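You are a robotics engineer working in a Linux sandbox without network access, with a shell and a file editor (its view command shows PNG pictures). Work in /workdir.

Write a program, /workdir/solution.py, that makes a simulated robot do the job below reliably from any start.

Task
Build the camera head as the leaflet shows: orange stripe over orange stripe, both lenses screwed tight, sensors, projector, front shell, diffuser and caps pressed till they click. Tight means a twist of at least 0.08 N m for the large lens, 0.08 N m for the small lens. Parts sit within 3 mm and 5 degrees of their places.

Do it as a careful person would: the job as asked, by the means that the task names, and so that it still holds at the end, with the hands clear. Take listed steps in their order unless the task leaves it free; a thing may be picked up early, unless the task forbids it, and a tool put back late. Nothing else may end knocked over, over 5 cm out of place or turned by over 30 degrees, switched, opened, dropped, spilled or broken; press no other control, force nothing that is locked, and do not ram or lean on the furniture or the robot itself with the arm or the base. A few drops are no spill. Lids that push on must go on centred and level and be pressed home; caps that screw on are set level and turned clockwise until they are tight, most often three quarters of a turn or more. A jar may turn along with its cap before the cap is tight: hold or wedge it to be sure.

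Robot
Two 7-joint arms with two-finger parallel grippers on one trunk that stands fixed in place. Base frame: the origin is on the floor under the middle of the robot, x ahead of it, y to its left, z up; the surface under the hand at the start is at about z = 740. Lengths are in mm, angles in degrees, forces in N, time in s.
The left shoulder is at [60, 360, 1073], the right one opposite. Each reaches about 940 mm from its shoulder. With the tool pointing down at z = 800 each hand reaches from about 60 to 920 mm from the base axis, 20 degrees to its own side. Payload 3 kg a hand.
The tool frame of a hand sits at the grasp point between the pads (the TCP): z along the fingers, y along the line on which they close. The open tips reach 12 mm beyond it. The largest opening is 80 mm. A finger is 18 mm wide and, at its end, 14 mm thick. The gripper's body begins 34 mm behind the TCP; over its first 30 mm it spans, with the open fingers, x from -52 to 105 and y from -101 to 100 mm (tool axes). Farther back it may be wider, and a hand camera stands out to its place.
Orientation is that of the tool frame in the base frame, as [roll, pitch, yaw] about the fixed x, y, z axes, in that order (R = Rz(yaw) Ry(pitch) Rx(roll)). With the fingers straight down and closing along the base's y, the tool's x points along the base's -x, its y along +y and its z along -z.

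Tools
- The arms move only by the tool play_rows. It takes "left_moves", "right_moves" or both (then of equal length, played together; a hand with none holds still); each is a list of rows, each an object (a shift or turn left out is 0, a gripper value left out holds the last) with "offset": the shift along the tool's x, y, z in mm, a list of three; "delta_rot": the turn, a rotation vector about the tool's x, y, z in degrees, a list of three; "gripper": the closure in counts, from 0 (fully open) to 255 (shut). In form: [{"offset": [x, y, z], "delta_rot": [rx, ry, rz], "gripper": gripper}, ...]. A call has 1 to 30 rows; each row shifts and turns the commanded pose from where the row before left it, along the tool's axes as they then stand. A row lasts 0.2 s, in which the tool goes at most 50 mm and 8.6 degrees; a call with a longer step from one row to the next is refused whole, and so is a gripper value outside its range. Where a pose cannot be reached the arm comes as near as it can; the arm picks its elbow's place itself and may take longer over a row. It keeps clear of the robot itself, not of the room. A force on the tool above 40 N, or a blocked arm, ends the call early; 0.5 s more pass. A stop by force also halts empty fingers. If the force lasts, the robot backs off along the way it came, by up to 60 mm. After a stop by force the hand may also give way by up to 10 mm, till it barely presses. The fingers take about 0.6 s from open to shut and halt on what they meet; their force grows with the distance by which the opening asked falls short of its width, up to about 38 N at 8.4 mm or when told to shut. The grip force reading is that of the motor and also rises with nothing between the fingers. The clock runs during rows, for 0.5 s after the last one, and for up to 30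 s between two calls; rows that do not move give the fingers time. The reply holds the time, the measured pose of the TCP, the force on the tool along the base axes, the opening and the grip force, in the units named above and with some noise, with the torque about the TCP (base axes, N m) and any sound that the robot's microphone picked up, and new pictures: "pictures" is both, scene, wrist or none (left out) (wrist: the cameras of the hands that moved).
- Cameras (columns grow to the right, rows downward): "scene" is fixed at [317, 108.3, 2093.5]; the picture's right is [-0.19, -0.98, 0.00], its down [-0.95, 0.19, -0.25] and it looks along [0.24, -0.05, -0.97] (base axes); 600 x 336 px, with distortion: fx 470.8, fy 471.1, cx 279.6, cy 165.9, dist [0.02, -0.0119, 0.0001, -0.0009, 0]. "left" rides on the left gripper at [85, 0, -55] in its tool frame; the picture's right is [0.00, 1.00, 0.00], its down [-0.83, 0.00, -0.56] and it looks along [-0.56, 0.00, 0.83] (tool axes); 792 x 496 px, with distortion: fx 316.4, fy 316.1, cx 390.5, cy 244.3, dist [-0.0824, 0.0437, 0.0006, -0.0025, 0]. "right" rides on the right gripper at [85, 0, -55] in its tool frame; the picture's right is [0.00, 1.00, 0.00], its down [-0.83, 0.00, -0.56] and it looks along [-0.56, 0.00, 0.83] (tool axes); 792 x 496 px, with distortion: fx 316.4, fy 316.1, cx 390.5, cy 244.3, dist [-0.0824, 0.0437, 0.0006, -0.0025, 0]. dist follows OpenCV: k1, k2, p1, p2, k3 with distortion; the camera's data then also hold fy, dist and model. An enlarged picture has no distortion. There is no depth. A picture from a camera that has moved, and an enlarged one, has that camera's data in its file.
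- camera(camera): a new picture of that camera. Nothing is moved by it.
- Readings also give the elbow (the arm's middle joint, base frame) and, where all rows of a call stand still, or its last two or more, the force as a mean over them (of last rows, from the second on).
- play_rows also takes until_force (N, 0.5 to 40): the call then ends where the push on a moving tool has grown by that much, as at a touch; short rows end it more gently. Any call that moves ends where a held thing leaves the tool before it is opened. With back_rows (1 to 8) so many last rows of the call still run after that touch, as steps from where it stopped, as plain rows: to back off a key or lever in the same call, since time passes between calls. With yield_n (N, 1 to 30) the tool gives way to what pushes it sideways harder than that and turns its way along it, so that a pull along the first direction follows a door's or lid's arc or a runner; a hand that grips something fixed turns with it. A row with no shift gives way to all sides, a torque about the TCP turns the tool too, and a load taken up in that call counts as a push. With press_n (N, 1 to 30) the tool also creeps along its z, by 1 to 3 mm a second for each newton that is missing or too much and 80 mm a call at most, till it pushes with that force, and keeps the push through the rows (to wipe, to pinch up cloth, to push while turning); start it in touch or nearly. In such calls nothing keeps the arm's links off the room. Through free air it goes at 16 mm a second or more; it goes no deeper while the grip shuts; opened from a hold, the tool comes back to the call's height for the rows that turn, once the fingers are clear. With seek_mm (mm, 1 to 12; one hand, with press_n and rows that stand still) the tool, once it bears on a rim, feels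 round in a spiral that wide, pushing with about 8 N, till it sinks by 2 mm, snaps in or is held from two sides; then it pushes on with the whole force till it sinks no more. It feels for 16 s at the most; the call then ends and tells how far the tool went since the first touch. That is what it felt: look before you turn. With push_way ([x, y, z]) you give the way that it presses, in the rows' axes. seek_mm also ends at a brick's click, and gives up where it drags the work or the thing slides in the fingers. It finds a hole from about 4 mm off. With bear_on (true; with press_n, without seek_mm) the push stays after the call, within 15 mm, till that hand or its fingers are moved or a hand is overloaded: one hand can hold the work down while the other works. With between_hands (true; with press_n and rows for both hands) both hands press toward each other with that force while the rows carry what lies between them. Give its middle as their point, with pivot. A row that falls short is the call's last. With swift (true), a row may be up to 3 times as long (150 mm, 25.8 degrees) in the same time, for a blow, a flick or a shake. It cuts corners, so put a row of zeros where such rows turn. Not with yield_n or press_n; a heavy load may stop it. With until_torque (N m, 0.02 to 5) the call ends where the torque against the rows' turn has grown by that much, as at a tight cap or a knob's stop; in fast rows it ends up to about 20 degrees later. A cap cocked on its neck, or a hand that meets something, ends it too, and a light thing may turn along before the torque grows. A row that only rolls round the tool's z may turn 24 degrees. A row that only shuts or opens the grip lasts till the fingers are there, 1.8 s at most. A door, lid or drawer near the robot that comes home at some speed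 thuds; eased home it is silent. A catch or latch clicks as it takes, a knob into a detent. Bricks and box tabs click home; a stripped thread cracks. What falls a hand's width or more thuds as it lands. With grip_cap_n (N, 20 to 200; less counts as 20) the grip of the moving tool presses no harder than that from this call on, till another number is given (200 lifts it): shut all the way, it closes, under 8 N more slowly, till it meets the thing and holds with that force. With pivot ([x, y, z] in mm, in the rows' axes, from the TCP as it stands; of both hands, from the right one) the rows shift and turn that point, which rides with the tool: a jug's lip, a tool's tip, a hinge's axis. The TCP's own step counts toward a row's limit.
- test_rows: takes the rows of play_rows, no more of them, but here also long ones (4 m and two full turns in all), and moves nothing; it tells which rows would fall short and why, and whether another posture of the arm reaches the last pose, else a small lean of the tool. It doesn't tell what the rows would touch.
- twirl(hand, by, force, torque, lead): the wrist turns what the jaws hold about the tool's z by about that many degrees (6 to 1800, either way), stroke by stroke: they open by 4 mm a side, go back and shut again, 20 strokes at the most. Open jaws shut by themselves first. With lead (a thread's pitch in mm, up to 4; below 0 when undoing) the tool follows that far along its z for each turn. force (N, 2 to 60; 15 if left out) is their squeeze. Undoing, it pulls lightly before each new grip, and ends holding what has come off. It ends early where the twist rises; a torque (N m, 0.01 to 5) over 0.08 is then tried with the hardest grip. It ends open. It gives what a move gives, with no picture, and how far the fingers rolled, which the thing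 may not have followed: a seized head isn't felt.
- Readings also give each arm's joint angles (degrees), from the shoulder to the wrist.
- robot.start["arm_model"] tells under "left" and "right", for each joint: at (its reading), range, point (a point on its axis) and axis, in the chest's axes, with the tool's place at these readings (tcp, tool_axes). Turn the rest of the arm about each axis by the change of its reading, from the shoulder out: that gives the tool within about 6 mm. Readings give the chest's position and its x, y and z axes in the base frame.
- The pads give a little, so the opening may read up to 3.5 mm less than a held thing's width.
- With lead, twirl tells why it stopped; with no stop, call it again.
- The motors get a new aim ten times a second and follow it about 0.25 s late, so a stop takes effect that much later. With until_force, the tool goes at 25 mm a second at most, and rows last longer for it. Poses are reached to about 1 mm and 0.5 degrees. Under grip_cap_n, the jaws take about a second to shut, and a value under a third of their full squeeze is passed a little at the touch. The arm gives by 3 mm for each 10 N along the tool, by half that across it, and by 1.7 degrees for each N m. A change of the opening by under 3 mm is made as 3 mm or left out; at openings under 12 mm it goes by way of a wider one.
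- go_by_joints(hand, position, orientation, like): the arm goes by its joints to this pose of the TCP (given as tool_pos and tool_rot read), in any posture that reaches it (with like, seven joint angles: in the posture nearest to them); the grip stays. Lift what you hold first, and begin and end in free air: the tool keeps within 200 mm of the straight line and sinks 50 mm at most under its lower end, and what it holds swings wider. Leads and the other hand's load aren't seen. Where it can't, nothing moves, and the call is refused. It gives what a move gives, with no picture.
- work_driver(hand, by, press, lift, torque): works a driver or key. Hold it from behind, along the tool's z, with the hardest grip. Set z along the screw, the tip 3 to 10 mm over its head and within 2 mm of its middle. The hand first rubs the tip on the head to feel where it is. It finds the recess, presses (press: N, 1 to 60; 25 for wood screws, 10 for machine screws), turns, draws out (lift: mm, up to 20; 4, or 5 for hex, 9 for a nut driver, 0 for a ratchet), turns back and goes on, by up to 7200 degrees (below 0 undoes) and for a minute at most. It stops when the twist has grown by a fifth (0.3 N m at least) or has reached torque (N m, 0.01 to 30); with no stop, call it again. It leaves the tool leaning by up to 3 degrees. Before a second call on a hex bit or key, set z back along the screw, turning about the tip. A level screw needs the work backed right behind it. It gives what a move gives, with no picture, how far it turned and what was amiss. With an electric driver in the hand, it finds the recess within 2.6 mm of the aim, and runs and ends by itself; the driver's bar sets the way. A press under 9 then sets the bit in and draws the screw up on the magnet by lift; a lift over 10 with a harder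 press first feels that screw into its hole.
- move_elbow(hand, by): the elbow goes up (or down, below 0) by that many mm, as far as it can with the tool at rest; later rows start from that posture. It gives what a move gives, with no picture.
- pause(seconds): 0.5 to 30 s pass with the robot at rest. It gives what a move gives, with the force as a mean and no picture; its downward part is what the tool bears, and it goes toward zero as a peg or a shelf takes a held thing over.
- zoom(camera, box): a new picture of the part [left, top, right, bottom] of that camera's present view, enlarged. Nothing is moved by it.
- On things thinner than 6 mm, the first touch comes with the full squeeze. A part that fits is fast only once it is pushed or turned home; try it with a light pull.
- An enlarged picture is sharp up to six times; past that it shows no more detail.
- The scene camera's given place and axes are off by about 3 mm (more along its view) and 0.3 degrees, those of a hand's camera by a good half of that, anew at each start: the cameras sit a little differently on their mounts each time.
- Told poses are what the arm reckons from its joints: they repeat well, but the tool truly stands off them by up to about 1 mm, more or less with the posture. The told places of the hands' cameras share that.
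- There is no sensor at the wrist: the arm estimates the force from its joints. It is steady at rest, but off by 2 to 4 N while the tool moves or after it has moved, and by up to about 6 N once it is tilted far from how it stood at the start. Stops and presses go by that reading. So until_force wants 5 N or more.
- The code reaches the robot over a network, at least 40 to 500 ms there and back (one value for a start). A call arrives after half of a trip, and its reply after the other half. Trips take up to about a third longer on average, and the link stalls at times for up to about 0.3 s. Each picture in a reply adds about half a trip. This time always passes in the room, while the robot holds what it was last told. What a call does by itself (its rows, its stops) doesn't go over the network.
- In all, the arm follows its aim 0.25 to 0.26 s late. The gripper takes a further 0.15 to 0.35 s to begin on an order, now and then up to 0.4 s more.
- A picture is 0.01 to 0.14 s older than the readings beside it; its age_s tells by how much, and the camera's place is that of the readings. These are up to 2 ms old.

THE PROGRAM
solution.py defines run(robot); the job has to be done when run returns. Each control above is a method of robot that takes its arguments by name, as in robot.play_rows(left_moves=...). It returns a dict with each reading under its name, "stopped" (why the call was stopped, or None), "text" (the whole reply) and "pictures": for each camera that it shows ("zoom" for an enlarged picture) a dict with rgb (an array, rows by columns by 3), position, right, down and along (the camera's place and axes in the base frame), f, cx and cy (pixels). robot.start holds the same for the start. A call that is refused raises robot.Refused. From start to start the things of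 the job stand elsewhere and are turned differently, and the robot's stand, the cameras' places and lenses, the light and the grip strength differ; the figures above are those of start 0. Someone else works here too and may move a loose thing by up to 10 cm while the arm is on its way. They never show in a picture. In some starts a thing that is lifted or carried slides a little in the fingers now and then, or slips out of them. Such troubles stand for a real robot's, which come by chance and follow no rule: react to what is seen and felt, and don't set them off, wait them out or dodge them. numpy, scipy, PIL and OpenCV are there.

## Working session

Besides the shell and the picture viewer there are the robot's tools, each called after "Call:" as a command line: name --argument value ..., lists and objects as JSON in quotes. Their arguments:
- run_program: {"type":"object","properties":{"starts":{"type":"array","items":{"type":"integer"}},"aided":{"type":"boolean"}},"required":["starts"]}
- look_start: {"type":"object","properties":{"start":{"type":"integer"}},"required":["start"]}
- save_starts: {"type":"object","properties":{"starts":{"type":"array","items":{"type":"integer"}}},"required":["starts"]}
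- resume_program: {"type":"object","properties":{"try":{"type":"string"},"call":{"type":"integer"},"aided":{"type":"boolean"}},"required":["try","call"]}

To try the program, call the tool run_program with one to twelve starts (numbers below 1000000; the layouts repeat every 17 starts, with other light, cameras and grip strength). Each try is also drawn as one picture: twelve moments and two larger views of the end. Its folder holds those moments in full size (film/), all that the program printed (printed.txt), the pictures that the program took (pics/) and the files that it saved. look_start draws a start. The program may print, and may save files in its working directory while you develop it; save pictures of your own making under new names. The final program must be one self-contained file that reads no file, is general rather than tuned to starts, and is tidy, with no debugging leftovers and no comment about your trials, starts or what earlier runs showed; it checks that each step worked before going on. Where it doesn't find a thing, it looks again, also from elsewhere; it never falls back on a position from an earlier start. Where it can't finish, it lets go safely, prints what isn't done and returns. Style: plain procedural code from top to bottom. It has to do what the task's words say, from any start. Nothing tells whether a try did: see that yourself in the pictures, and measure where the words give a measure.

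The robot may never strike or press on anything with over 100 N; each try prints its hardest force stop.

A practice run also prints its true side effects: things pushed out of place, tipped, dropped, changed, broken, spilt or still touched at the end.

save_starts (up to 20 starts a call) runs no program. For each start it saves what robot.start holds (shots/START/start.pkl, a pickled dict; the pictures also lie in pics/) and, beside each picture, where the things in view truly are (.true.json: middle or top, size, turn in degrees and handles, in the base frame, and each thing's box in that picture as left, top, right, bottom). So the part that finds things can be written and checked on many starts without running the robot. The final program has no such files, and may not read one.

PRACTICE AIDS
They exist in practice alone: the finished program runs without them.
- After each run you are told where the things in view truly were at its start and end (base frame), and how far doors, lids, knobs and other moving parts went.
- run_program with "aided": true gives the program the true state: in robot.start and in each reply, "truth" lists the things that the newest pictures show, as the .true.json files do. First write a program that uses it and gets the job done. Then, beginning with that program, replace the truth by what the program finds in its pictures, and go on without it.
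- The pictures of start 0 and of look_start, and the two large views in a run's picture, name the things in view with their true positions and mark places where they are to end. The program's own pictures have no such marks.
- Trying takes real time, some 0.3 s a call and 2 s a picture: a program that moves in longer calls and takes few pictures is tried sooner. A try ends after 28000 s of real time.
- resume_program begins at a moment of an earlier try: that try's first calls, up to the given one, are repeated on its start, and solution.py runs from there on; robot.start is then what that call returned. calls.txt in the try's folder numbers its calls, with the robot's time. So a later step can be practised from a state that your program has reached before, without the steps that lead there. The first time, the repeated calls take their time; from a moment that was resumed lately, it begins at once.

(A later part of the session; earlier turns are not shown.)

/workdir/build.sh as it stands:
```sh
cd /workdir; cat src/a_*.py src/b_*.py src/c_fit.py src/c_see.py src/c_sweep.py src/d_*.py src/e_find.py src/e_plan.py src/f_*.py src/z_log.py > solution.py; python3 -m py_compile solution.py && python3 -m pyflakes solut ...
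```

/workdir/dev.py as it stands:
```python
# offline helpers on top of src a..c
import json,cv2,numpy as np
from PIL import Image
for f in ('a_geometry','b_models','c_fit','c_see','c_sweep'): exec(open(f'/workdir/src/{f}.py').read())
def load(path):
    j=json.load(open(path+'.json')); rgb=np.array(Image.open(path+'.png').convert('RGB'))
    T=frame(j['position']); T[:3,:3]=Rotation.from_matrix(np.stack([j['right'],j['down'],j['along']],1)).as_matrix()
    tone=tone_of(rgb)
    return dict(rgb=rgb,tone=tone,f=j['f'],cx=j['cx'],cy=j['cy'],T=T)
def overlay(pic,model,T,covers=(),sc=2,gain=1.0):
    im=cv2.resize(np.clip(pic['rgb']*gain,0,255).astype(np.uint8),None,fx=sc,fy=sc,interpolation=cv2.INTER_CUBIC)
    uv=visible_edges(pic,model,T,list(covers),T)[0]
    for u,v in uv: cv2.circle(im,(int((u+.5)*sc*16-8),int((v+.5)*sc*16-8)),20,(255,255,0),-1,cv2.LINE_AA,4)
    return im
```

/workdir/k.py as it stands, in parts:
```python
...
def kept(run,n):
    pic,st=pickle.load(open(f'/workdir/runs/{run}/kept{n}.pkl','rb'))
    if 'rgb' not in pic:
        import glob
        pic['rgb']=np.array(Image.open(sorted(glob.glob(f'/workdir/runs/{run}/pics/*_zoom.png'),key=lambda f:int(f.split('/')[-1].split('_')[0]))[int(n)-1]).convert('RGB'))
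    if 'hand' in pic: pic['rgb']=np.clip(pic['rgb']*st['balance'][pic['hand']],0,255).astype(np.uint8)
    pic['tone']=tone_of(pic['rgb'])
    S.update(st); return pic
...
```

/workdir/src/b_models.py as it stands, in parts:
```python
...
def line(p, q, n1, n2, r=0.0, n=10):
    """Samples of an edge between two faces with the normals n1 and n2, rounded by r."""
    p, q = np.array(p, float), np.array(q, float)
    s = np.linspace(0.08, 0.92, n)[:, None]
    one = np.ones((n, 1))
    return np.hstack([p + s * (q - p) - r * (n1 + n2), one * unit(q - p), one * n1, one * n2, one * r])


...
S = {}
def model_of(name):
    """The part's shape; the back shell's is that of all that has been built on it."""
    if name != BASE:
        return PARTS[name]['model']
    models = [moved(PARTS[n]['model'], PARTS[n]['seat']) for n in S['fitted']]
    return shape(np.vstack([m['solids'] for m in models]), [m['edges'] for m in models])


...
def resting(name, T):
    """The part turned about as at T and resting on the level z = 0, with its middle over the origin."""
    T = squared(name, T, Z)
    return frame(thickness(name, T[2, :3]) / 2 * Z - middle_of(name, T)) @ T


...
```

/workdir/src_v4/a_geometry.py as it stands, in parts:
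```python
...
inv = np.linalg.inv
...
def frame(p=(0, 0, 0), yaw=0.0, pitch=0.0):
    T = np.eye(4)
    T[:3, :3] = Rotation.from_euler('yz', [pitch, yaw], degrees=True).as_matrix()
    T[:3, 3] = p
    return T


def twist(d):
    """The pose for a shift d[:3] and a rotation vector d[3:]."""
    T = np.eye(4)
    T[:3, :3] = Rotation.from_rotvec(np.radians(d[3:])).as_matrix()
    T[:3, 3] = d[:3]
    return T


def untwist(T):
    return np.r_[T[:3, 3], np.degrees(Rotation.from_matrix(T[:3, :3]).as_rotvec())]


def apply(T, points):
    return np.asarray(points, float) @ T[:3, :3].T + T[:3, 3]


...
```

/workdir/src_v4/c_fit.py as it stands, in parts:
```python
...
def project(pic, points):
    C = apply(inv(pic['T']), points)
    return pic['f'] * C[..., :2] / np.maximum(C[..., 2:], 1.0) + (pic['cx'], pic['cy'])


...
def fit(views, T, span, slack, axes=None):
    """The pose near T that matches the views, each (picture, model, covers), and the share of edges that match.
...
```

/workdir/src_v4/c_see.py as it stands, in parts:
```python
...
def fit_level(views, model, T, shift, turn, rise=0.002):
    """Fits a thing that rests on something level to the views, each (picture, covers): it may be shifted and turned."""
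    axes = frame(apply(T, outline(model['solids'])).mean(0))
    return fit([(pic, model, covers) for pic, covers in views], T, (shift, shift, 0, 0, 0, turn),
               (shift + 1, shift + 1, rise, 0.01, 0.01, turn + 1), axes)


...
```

View /workdir/pics/a.png

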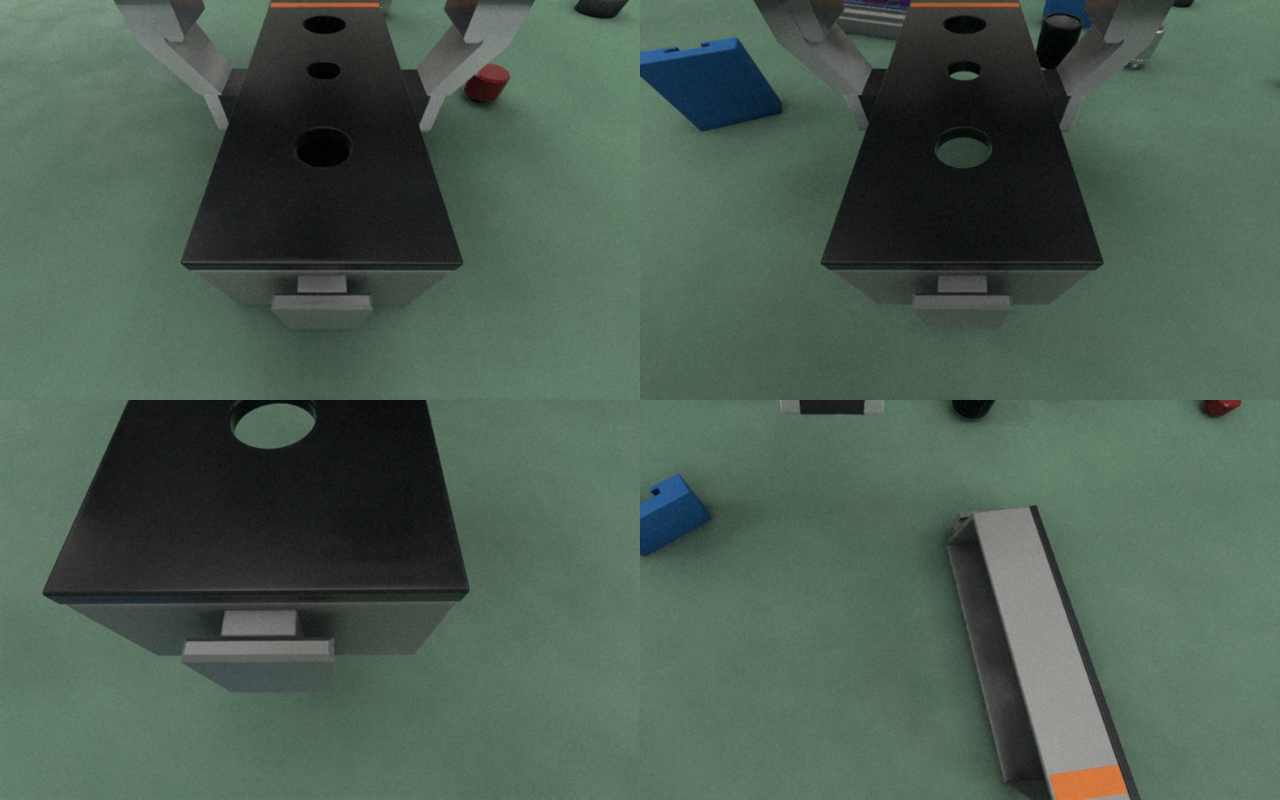

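```bash
cd /workdir && grep -l CLINGS runs/*/log.txt; for d in runs/0[3-4]*_start*; do [ -f $d/log.txt ] && awk -v d=$d '/=====/{s=($3=="front")} s&&/gripped/{printf "%s %s %s\n", d, $3, $4}' $d/log.txt; done | sort -k3 -n | awk '$2>50' | tail -32 | tr '\n' ';'; echo; ls runs | tr '\n' ' ' | sed 's/_start/s/g' | tail -c 900; cat res.sh; cat x_resume.py
```

```text
runs/033_start160 53.8 36.7;runs/033_start160 54.0 36.9;runs/042_start1005 53.9 36.9;runs/033_start156 53.9 37.1;runs/046_start192 53.9 37.2;runs/031_start144 53.8 37.3;runs/045_start174 54.0 37.8;runs/045_start181 53.8 37.9;runs/038_start1063 53.8 38.0;runs/042_start1026 54.0 38.0;runs/042_start1063 53.8 38.0;runs/038_start1063 53.8 38.1;runs/042_start1063 53.8 38.4;runs/045_start177 53.9 39.0;runs/046_start187 53.6 39.0;runs/045_start173 53.6 39.4;runs/045_start180 53.8 39.6;runs/042_start1003 55.7 39.8;runs/045_start179 53.9 39.9;runs/042_start1003 54.0 40.2;runs/046_start185 53.9 40.2;runs/045_start179 53.9 40.3;runs/038_start1003 54.0 40.4;runs/033_start162 53.8 40.5;runs/042_start1003 53.8 40.6;runs/033_start162 53.9 41.1;runs/033_start157 54.0 41.8;runs/045_start178 53.8 42.9;runs/033_start166 54.0 43.7;runs/042_start1061 53.9 43.8;runs/038_start1061 53.9 43.9;runs/046_start184 53.5 44.3;
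s9 013s8 014s8 015s8 016s102 016s105 016s112 017s112 018s112 019s112 020s105 021s102 022s105 023s105 024s105 025s119 025s120 025s121 025s123 025s124 025s126 025s128 025s129 025s130 025s132 025s133 025s135 026s3 027s3 028s139 028s142 029s139 030s139 031s136 031s137 031s138 031s140 031s141 031s144 031s145 031s146 031s148 031s149 031s151 031s152 032s144 033s153 033s154 033s156 033s157 033s158 033s159 033s160 033s162 033s163 033s164 033s166 033s167 038s1001 038s1002 038s1003 038s1004 038s1005 038s1026 038s1028 038s1034 038s1051 038s1061 038s1063 038s167 039s1026 040s1026 041s1026 042s1001 042s1002 042s1003 042s1004 042s1005 042s1026 042s1028 042s1034 042s1051 042s1061 042s1063 042s167 043s1005 044s1005 045s170 045s171 045s172 045s173 045s174 045s175 045s176 045s177 045s178 045s179 045s180 045s181 046s182 046s183 046s184 046s185 046s186 046s187 046s188 046s189 046s190 046s191 046s192 046s193 # res.sh RUN [x y] [steps]: build a solution.py that goes on from the end of that run
cd /workdir; sh build.sh; cat x_resume.py >> solution.py
K=$(ls runs/$1 | grep kept | sed 's/[^0-9]//g' | sort -n | tail -1)
echo "RUN, STATE, KEPT, PLACE, STEPS = '$1', -1, $K, ($2), ${3:-1}" >> solution.py; tail -1 runs/$1/calls.txt


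def run(robot):
    import pickle, glob, json
    d = '/workdir/runs/' + RUN
    S.update(pickle.load(open(sorted(glob.glob(d + '/state_*.pkl'), key=lambda f: int(f.split('_')[-1][:-4]))[STATE], 'rb')))
    S.update(pickle.load(open(f'{d}/kept{KEPT}.pkl', 'rb'))[1])
    S.setdefault('paper', [])
    start = dict(robot.start)
    start['pictures'] = {h: dict(json.load(open(f'{d}/pics/000_{h}.json')), rgb=np.zeros((496, 792, 3))) for h in HANDS}
    for h in HANDS:
        start[f'{h}_joint angles'] = [6.5, -4.5, 4.0, 132.2, 0.4, 52.4, 10.3]

    class Proxy:
        def __getattr__(self, k):
            return start if k == 'start' else getattr(robot, k)
    S.update({'robot': Proxy(), 'reply': robot.start, 'n': 0, 'held': None, 'parked': set(), 'failed': []})
    S['aim'] = {h: measured(h) for h in HANDS}
    S['lost'] = {S['step']}
    if PLACE:
        S['at'][S['step']] = frame((*PLACE, TABLE))
    for name in [n for n in PARTS if n not in S['fitted']][:STEPS]:
        S['step'], S['failed'] = name, []
        ok = build_in(name)
        print(name, ok)
        if not ok:
            break
        S['fitted'].append(name)
    for h in HANDS:
        park(h)
```

```bash
cd /workdir && cat > t184.py <<'E'
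import sys
sys.argv=['x']; __name__='lib'
exec(open('/workdir/k.py').read())
pic=kept('046_start184',54); name,held=S['held']; print(untwist(held).round(2))
p2=kept('046_start184',55)
for dy in (-6,0,6):
    T,m=fit([(p2,model_of(name),[p2['fingers']])],p2['tool']@frame((0,dy,0))@held,(3,3,4,0,3,3),(3,3,4,3,3,3),p2['tool'])
    print(dy,round(m,2),untwist(inv(p2['tool'])@T@inv(held)).round(2), p2['fingers'][0][1])
E
python3 t184.py; sed -n '200,222p' runs/046_start184/calls.txt
```

```text
[ -0.58   0.    27.15 180.     0.     0.  ]
-6 0.44 [-3.69 -5.17  2.2  -1.7  -4.   -1.04] [  0.  -42.1   9.    7.   -6.   12.    0. ]
0 0.49 [-3.7   4.94  5.36 -0.34 -2.04 -0.67] [  0.  -42.1   9.    7.   -6.   12.    0. ]
6 0.99 [ 0.23  7.92 -0.87  1.57  0.46 -0.05] [  0.  -42.1   9.    7.   -6.   12.    0. ]
200 379.5 s play_rows
201 383.4 s play_rows
202 383.7 s zoom
203 386.4 s play_rows
204 389.7 s play_rows
205 390.1 s zoom
206 391.8 s play_rows
207 393.8 s play_rows
208 394.2 s zoom
209 396.3 s play_rows
210 400.6 s play_rows
211 401.0 s zoom
212 402.9 s play_rows
213 405.2 s play_rows
214 406.4 s play_rows
215 407.8 s play_rows
216 409.7 s play_rows
217 411.4 s play_rows
218 412.8 s play_rows
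219 419.2 s play_rows
220 419.5 s zoom
221 421.8 s play_rows
222 428.9 s play_rows
```

```bash
cd /workdir && for d in runs/0{13,16,25,28,31,33,45,46}_start*; do [ -f $d/log.txt ] && grep -H DROPPED $d/log.txt | cut -c6-140; done | awk '{print $1,$3,$4}' | sed 's/log.txt//' | sort -k2 | tr '\n' ';'; echo; for d in runs/0{38,42}_start*; do grep -H -A4 "DROPPED \(circuit\|front\)" $d/log.txt | grep -v "^--" | awk 'NR%5==1||NR%5==0' | cut -c6-170; done; cat x_flip.py | head -30; cat src/y_drop.py
```

```text
025_start123/:106 circuit board;031_start141/:112 circuit board;033_start158/:131 circuit board;045_start174/:106 circuit board;045_start174/:158 circuit board;045_start174/:216 circuit board;046_start182/:139 circuit board;031_start144/:289 colour sensor;033_start159/:186 depth sensor;033_start163/:212 depth sensor;045_start171/:167 depth sensor;031_start152/:906 diffuser 0.0;046_start182/:1011 diffuser 0.0;016_start112/:221 dot projector;045_start174/:472 dot projector;025_start124/:403 first bumper;031_start140/:433 first bumper;033_start159/:441 first bumper;045_start174/:695 first bumper;031_start145/:396 front shell;033_start160/:384 front shell;046_start186/:475 front shell;025_start129/:96 heat block;046_start186/:68 heat block;033_start159/:935 large cap;045_start176/:1244 large cap;031_start136/:732 large lens;031_start145/:856 large lens;033_start163/:919 large lens;033_start166/:576 large lens;045_start170/:658 large lens;046_start185/:852 large lens;025_start124/:582 second bumper;045_start181/:722 second bumper;025_start124/:869 small lens;025_start129/:633 small lens;031_start145/:599 small lens;031_start145/:668 small lens;033_start163/:647 small lens;045_start176/:527 small lens;045_start176/:629 small lens;
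038_start1003/log.txt:322 DROPPED front shell 0.0 (717.7 30.2 852.9 y174.0) (583.4 -249.3 791.9 y89.6)
038_start1003/log.txt-357 look 690 200 #59
038_start1004/log.txt:178 DROPPED circuit board 0.0 (555.3 17.9 823.0 y160.2) (426.6 287.7 780.1 y68.9)
038_start1004/log.txt-201 look 690 200 #36
038_start1026/log.txt:112 DROPPED circuit board 0.0 (625.4 -80.4 822.2 y-92.5) (521.6 10.4 780.4 y-29.3)
038_start1026/log.txt-124 aside depth sensor 11.1
038_start1028/log.txt:337 DROPPED front shell 43.8 (476.2 -236.6 791.4 y-71.2) (475.7 -236.5 766.2 y-71.2)
038_start1028/log.txt-362 inspect front shell 0.79 (475.8 -234.8 740.0 y-72.2) [-0.5 0.8 -0.3] #55
042_start1002/log.txt:578 DROPPED front shell 44.0 (685.6 41.4 853.8 y0.6) (492.3 -161.8 792.0 y56.7)
042_start1002/log.txt-589 close front shell 0.9 [686.3 21.9 757.8] (686.3 21.9 739.8 y-177.9) #94
042_start1003/log.txt:402 DROPPED front shell 0.0 (717.4 30.2 851.7 y173.7) (583.1 -249.9 791.8 y89.2)
042_start1003/log.txt-415 close front shell 0.55 [716.2 33.6 780.9] (715.2 30.7 763.1 y-6.2 lean10) #73
042_start1004/log.txt:258 DROPPED circuit board 0.0 (608.1 76.9 823.4 y4.4) (401.8 19.7 780.1 y-94.3)
042_start1004/log.txt-268 close circuit board 0.47 [607.2 89.3 761.6] (606.8 86.7 754.6 y4.4 lean20) #45
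042_start1004/log.txt:843 DROPPED front shell 0.0 (572.9 10.4 852.5 y-29.7) (521.8 -163.3 792.1 y-81.7)
042_start1004/log.txt-853 close front shell 0.66 [513.3 -90.9 757.7] (513.2 -90.7 739.7 y165.9) #140
042_start1005/log.txt:337 DROPPED front shell 0.0 (691.8 -40.0 852.2 y88.1) (495.8 -269.2 791.6 y-81.8)
042_start1005/log.txt-349 close front shell 0.49 [690.7 -40.7 780.6] (690.6 -41.3 762.6 y85.8) #57
042_start1026/log.txt:114 DROPPED circuit board 0.0 (626.1 -81.1 822.5 y-92.8) (521.3 10.5 780.5 y-29.2)
042_start1026/log.txt-126 close circuit board 0.77 [617.1 -79 747.7] (616.8 -79.0 740.2 y-92.9) #26
042_start1026/log.txt:536 DROPPED front shell 0.0 (637.9 -79.9 852.1 y87.1) (603.6 -297.4 791.7 y60.8)
042_start1026/log.txt-548 close front shell 0.59 [561.1 -83.8 756.3] (562.0 -83.6 738.4 y87.5) #86


def tip(name):
    for _ in range(3):
        T = S['at'][name]
        grips = side_grips(name, T)
        if lying(T):
            middle = middle_of(name, T)
            grips = [inv(T) @ frame(middle, 180) @ frame(-middle) @ T @ G for G in grips]
        cost, hand, G = lifting_plan(name, T, grips, obstacles(name))
        log('tip', name, cost, hand)
        if cost == np.inf:
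            return False
        if take(hand, name, G):
            set_down(hand, turn_up=True)
            if name in S['lost']: return False
            T = tool_pose(middle_of(name, S['at'][name]) + 85 * Z, bearing(hand, S['at'][name]))
            set_gap(hand, 50)
            for P in open_views(hand, T, [(55, 0), (0, 0)]):
                travel(hand, P)
                log('PIC', name, S['at'][name], keep=snap(hand, around(solids_of(name), S['at'][name], 25)))
            return True


def run(robot):
    start(robot)
    find(list(PARTS), least=6)
    global next_plan
    next_plan = lambda name, T, points: lifting_plan(name, T, side_grips(name, end_for_end(name, T)), points) if lying(T) else (0,)
    for name in ('depth sensor', 'diffuser', 'large cap', 'first bumper', 'small lens'):


_move = move
DROPS = {}


def move(hand, *targets, step=40.0, **options):
    if 'rng' not in DROPS:
        DROPS['rng'] = rng = np.random.default_rng(int(abs(S['robot'].start['left_tool_pos'][0] * 10 + S['robot'].start['right_tool_pos'][1] * 1000)) + SEED)
        names = list(PARTS)[1:]
        first = rng.integers(0, 11)
        for n in names[first:]:
            if rng.random() < RATE or n == names[first]:
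                DROPS[n] = KINDS[rng.integers(len(KINDS))]
        log('planned', {k: v for k, v in DROPS.items() if k != 'rng'})
    name = S['held'] and S['held'][0]
    if name in DROPS and name == S['step']:
        d, h = DROPS[name]
        poses = path(hand, [S['aim'][hand], *targets], min(step, 8))
        for k, P in enumerate(poses[1:], 1):
            e = (P @ S['held'][1] - seat_of(name))[:3, 3]
            if norm(e[:2]) < d and e[2] < h + PARTS[name]['rim']:
                del DROPS[name]
                _move(hand, *[P for P in poses[1:k + 1:max(1, int(step // 8))]], P, step=step)
                log('INJECT', name, (inv(seat_of(name)) @ P @ S['held'][1])[:3, 3].round())
                S['robot'].play_rows(**{f'{hand}_moves': [{'gripper': counts(reading(hand, 'finger_gap') + 5)}, {}, {}]})
                S['reply'] = S['robot'].play_rows(**{f'{hand}_moves': [{'gripper': 255}]})
                S['aim'][hand] = measured(hand)
                S['reply']['stopped'] = 'the held thing left the tool; the commanded pose is now the measured one'
                return False
    return _move(hand, *targets, step=step, **options)


SEED, RATE = 0, 0.7
KINDS = [(60, 300), (45, 300), (30, 300), (12, 300), (3, 300), (3, 10)]
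```

```bash
cd /workdir && python3 k.py 046_start186 81,82,84,106 && cp pics/a.png pics/b.png && python3 k.py 046_start184 57,58,72,73,78,80; grep -c . ps1.txt; grep -v " OK " ps1.txt; grep "NOPLACE\|DRAG\|seat" ps1.txt
```

```text
85
```

View /workdir/pics/b.png

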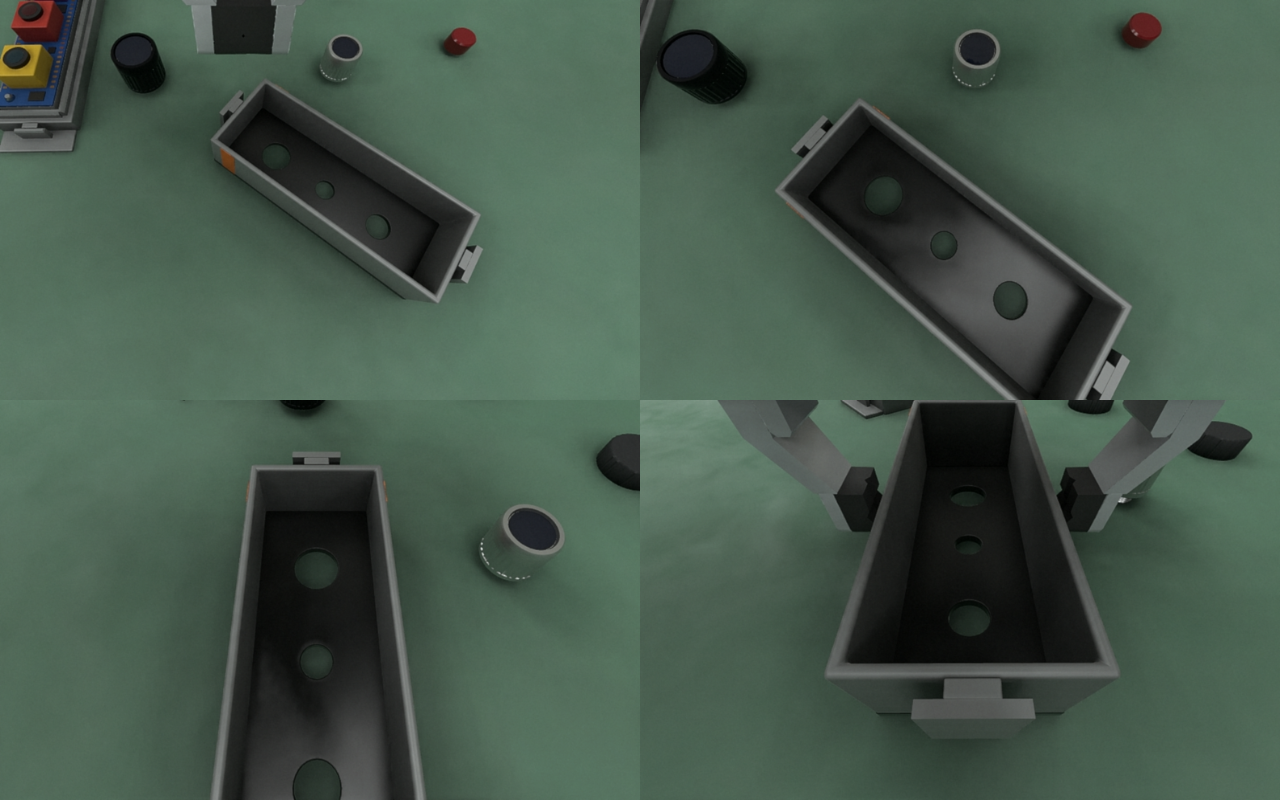

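View /workdir/pics/a.png

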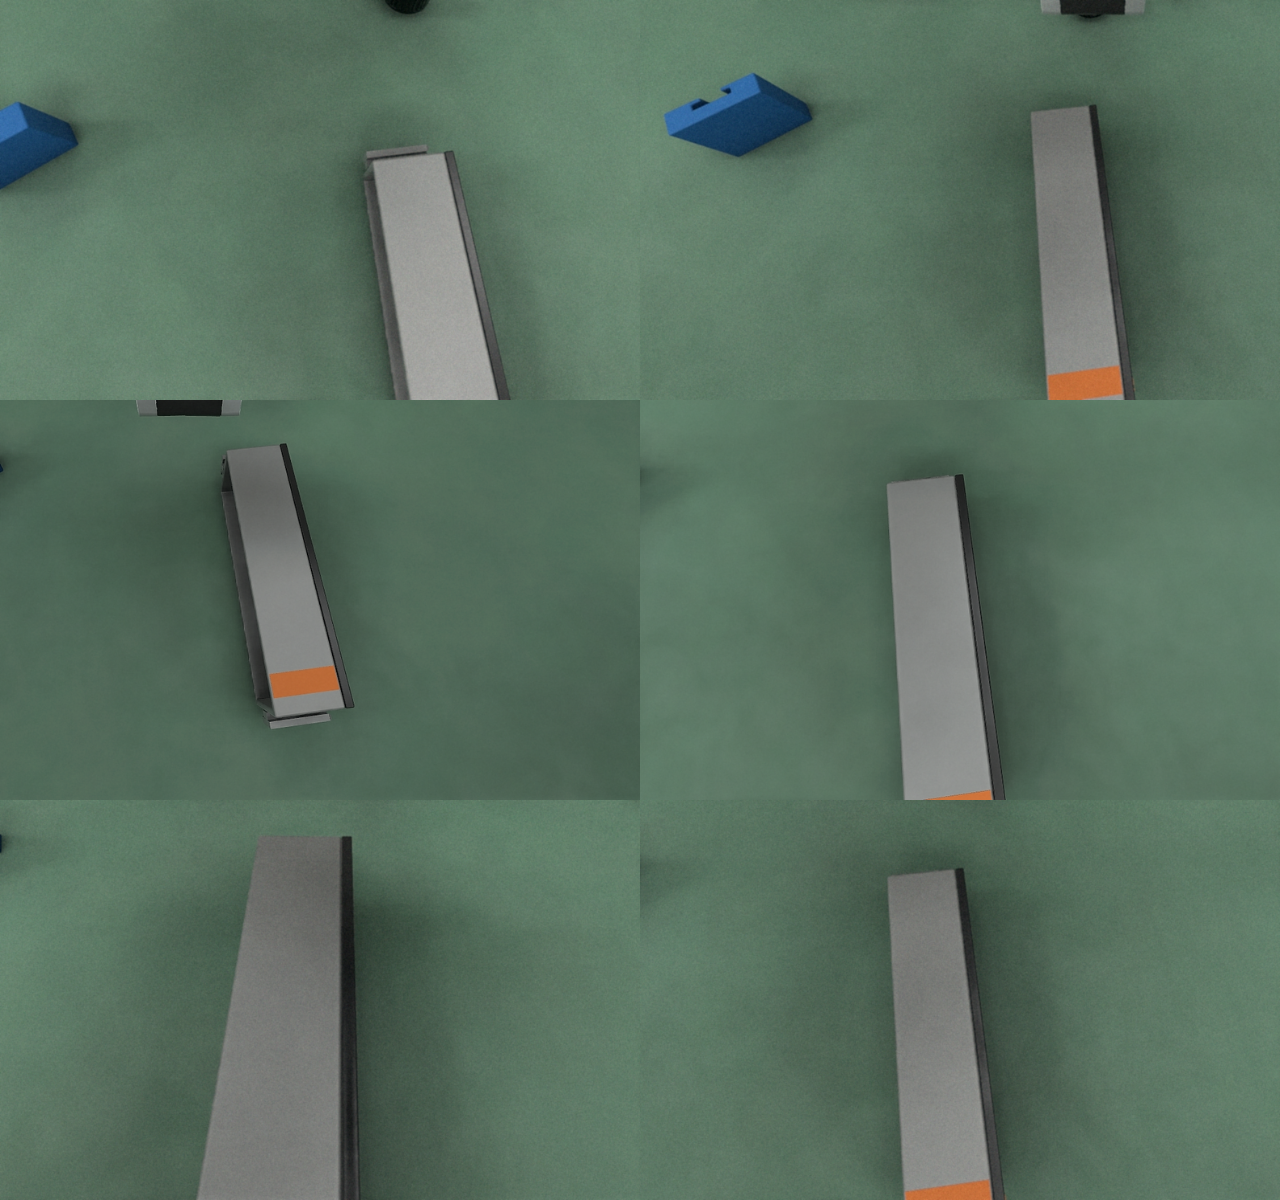

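```bash
cd /workdir && cp -r src src_v5 && cat > g1.py <<'E'
import sys
sys.argv=['x']; __name__='lib'
exec(open('/workdir/k.py').read())
n='front shell'; M=model_of(n)
def rectify(pic,T,o,u,v,ru,rv,sc=8):
    a,b=np.meshgrid(np.arange(*ru,1/sc),np.arange(*rv,1/sc))
    P=np.array(o)+a[...,None]*np.array(u)+b[...,None]*np.array(v)
    uv=project(pic,apply(T,P)).astype(np.float32)
    im=cv2.remap(pic['rgb'],uv,None,cv2.INTER_CUBIC)
    for x in range(int(np.ceil(ru[0]/5))*5,ru[1],5): cv2.line(im,(int((x-ru[0])*sc),0),(int((x-ru[0])*sc),12 if x%10 else 25),(255,255,0)); 
    for y in range(int(np.ceil(rv[0]/5))*5,rv[1],5): cv2.line(im,(0,int((y-rv[0])*sc)),(12 if y%10 else 25,int((y-rv[0])*sc)),(255,255,0))
    return im
pics=[kept('046_start186',k) for k in (81,82,83,84)]
T=frame((572.7,-228.6,740),-127.5)@resting(n,twist(np.r_[0,0,0,180,0,0]))
T,m=fit_level([(p,[p['fingers']]) for p in pics],M,T,3,3,1); print(m,untwist(T).round(1))
a=rectify(pics[3],T,(0,0,0),X,Y,(-80,80),(-30,30))
pics2=[kept('046_start184',k) for k in (72,73,74,56,57,58)]
best=max((fit_level([(p,[p['fingers']]) for p in pics2],M,frame((419,-187,740),yaw)@resting(n,twist(np.r_[0,0,0,r,0,0])),4,3,1) for yaw in (7,187) for r in (90,-90)),key=lambda f:f[1]); T2=best[0]; print(best[1],T2.round(2))
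s=np.sign(T2[2,1])
b=rectify(pics2[1],T2,(0,s*26.8,0),X,Z,(-80,80),(-5,42))
c=rectify(pics2[3],T2,(0,s*26.8,0),X,Z,(-80,80),(-5,42))
Image.fromarray(np.vstack([a,b,c])).save('pics/a.png')
E
python3 g1.py
```

```text
0.9517019658720515 [ 572.8 -228.6  776.1   79.6 -161.5   -0. ]
0.841335598905245 [[ 9.9000e-01  0.0000e+00  1.2000e-01  4.1741e+02]
 [ 1.2000e-01  0.0000e+00 -9.9000e-01 -1.6929e+02]
 [-0.0000e+00  1.0000e+00  0.0000e+00  7.6714e+02]
 [ 0.0000e+00  0.0000e+00  0.0000e+00  1.0000e+00]]
```

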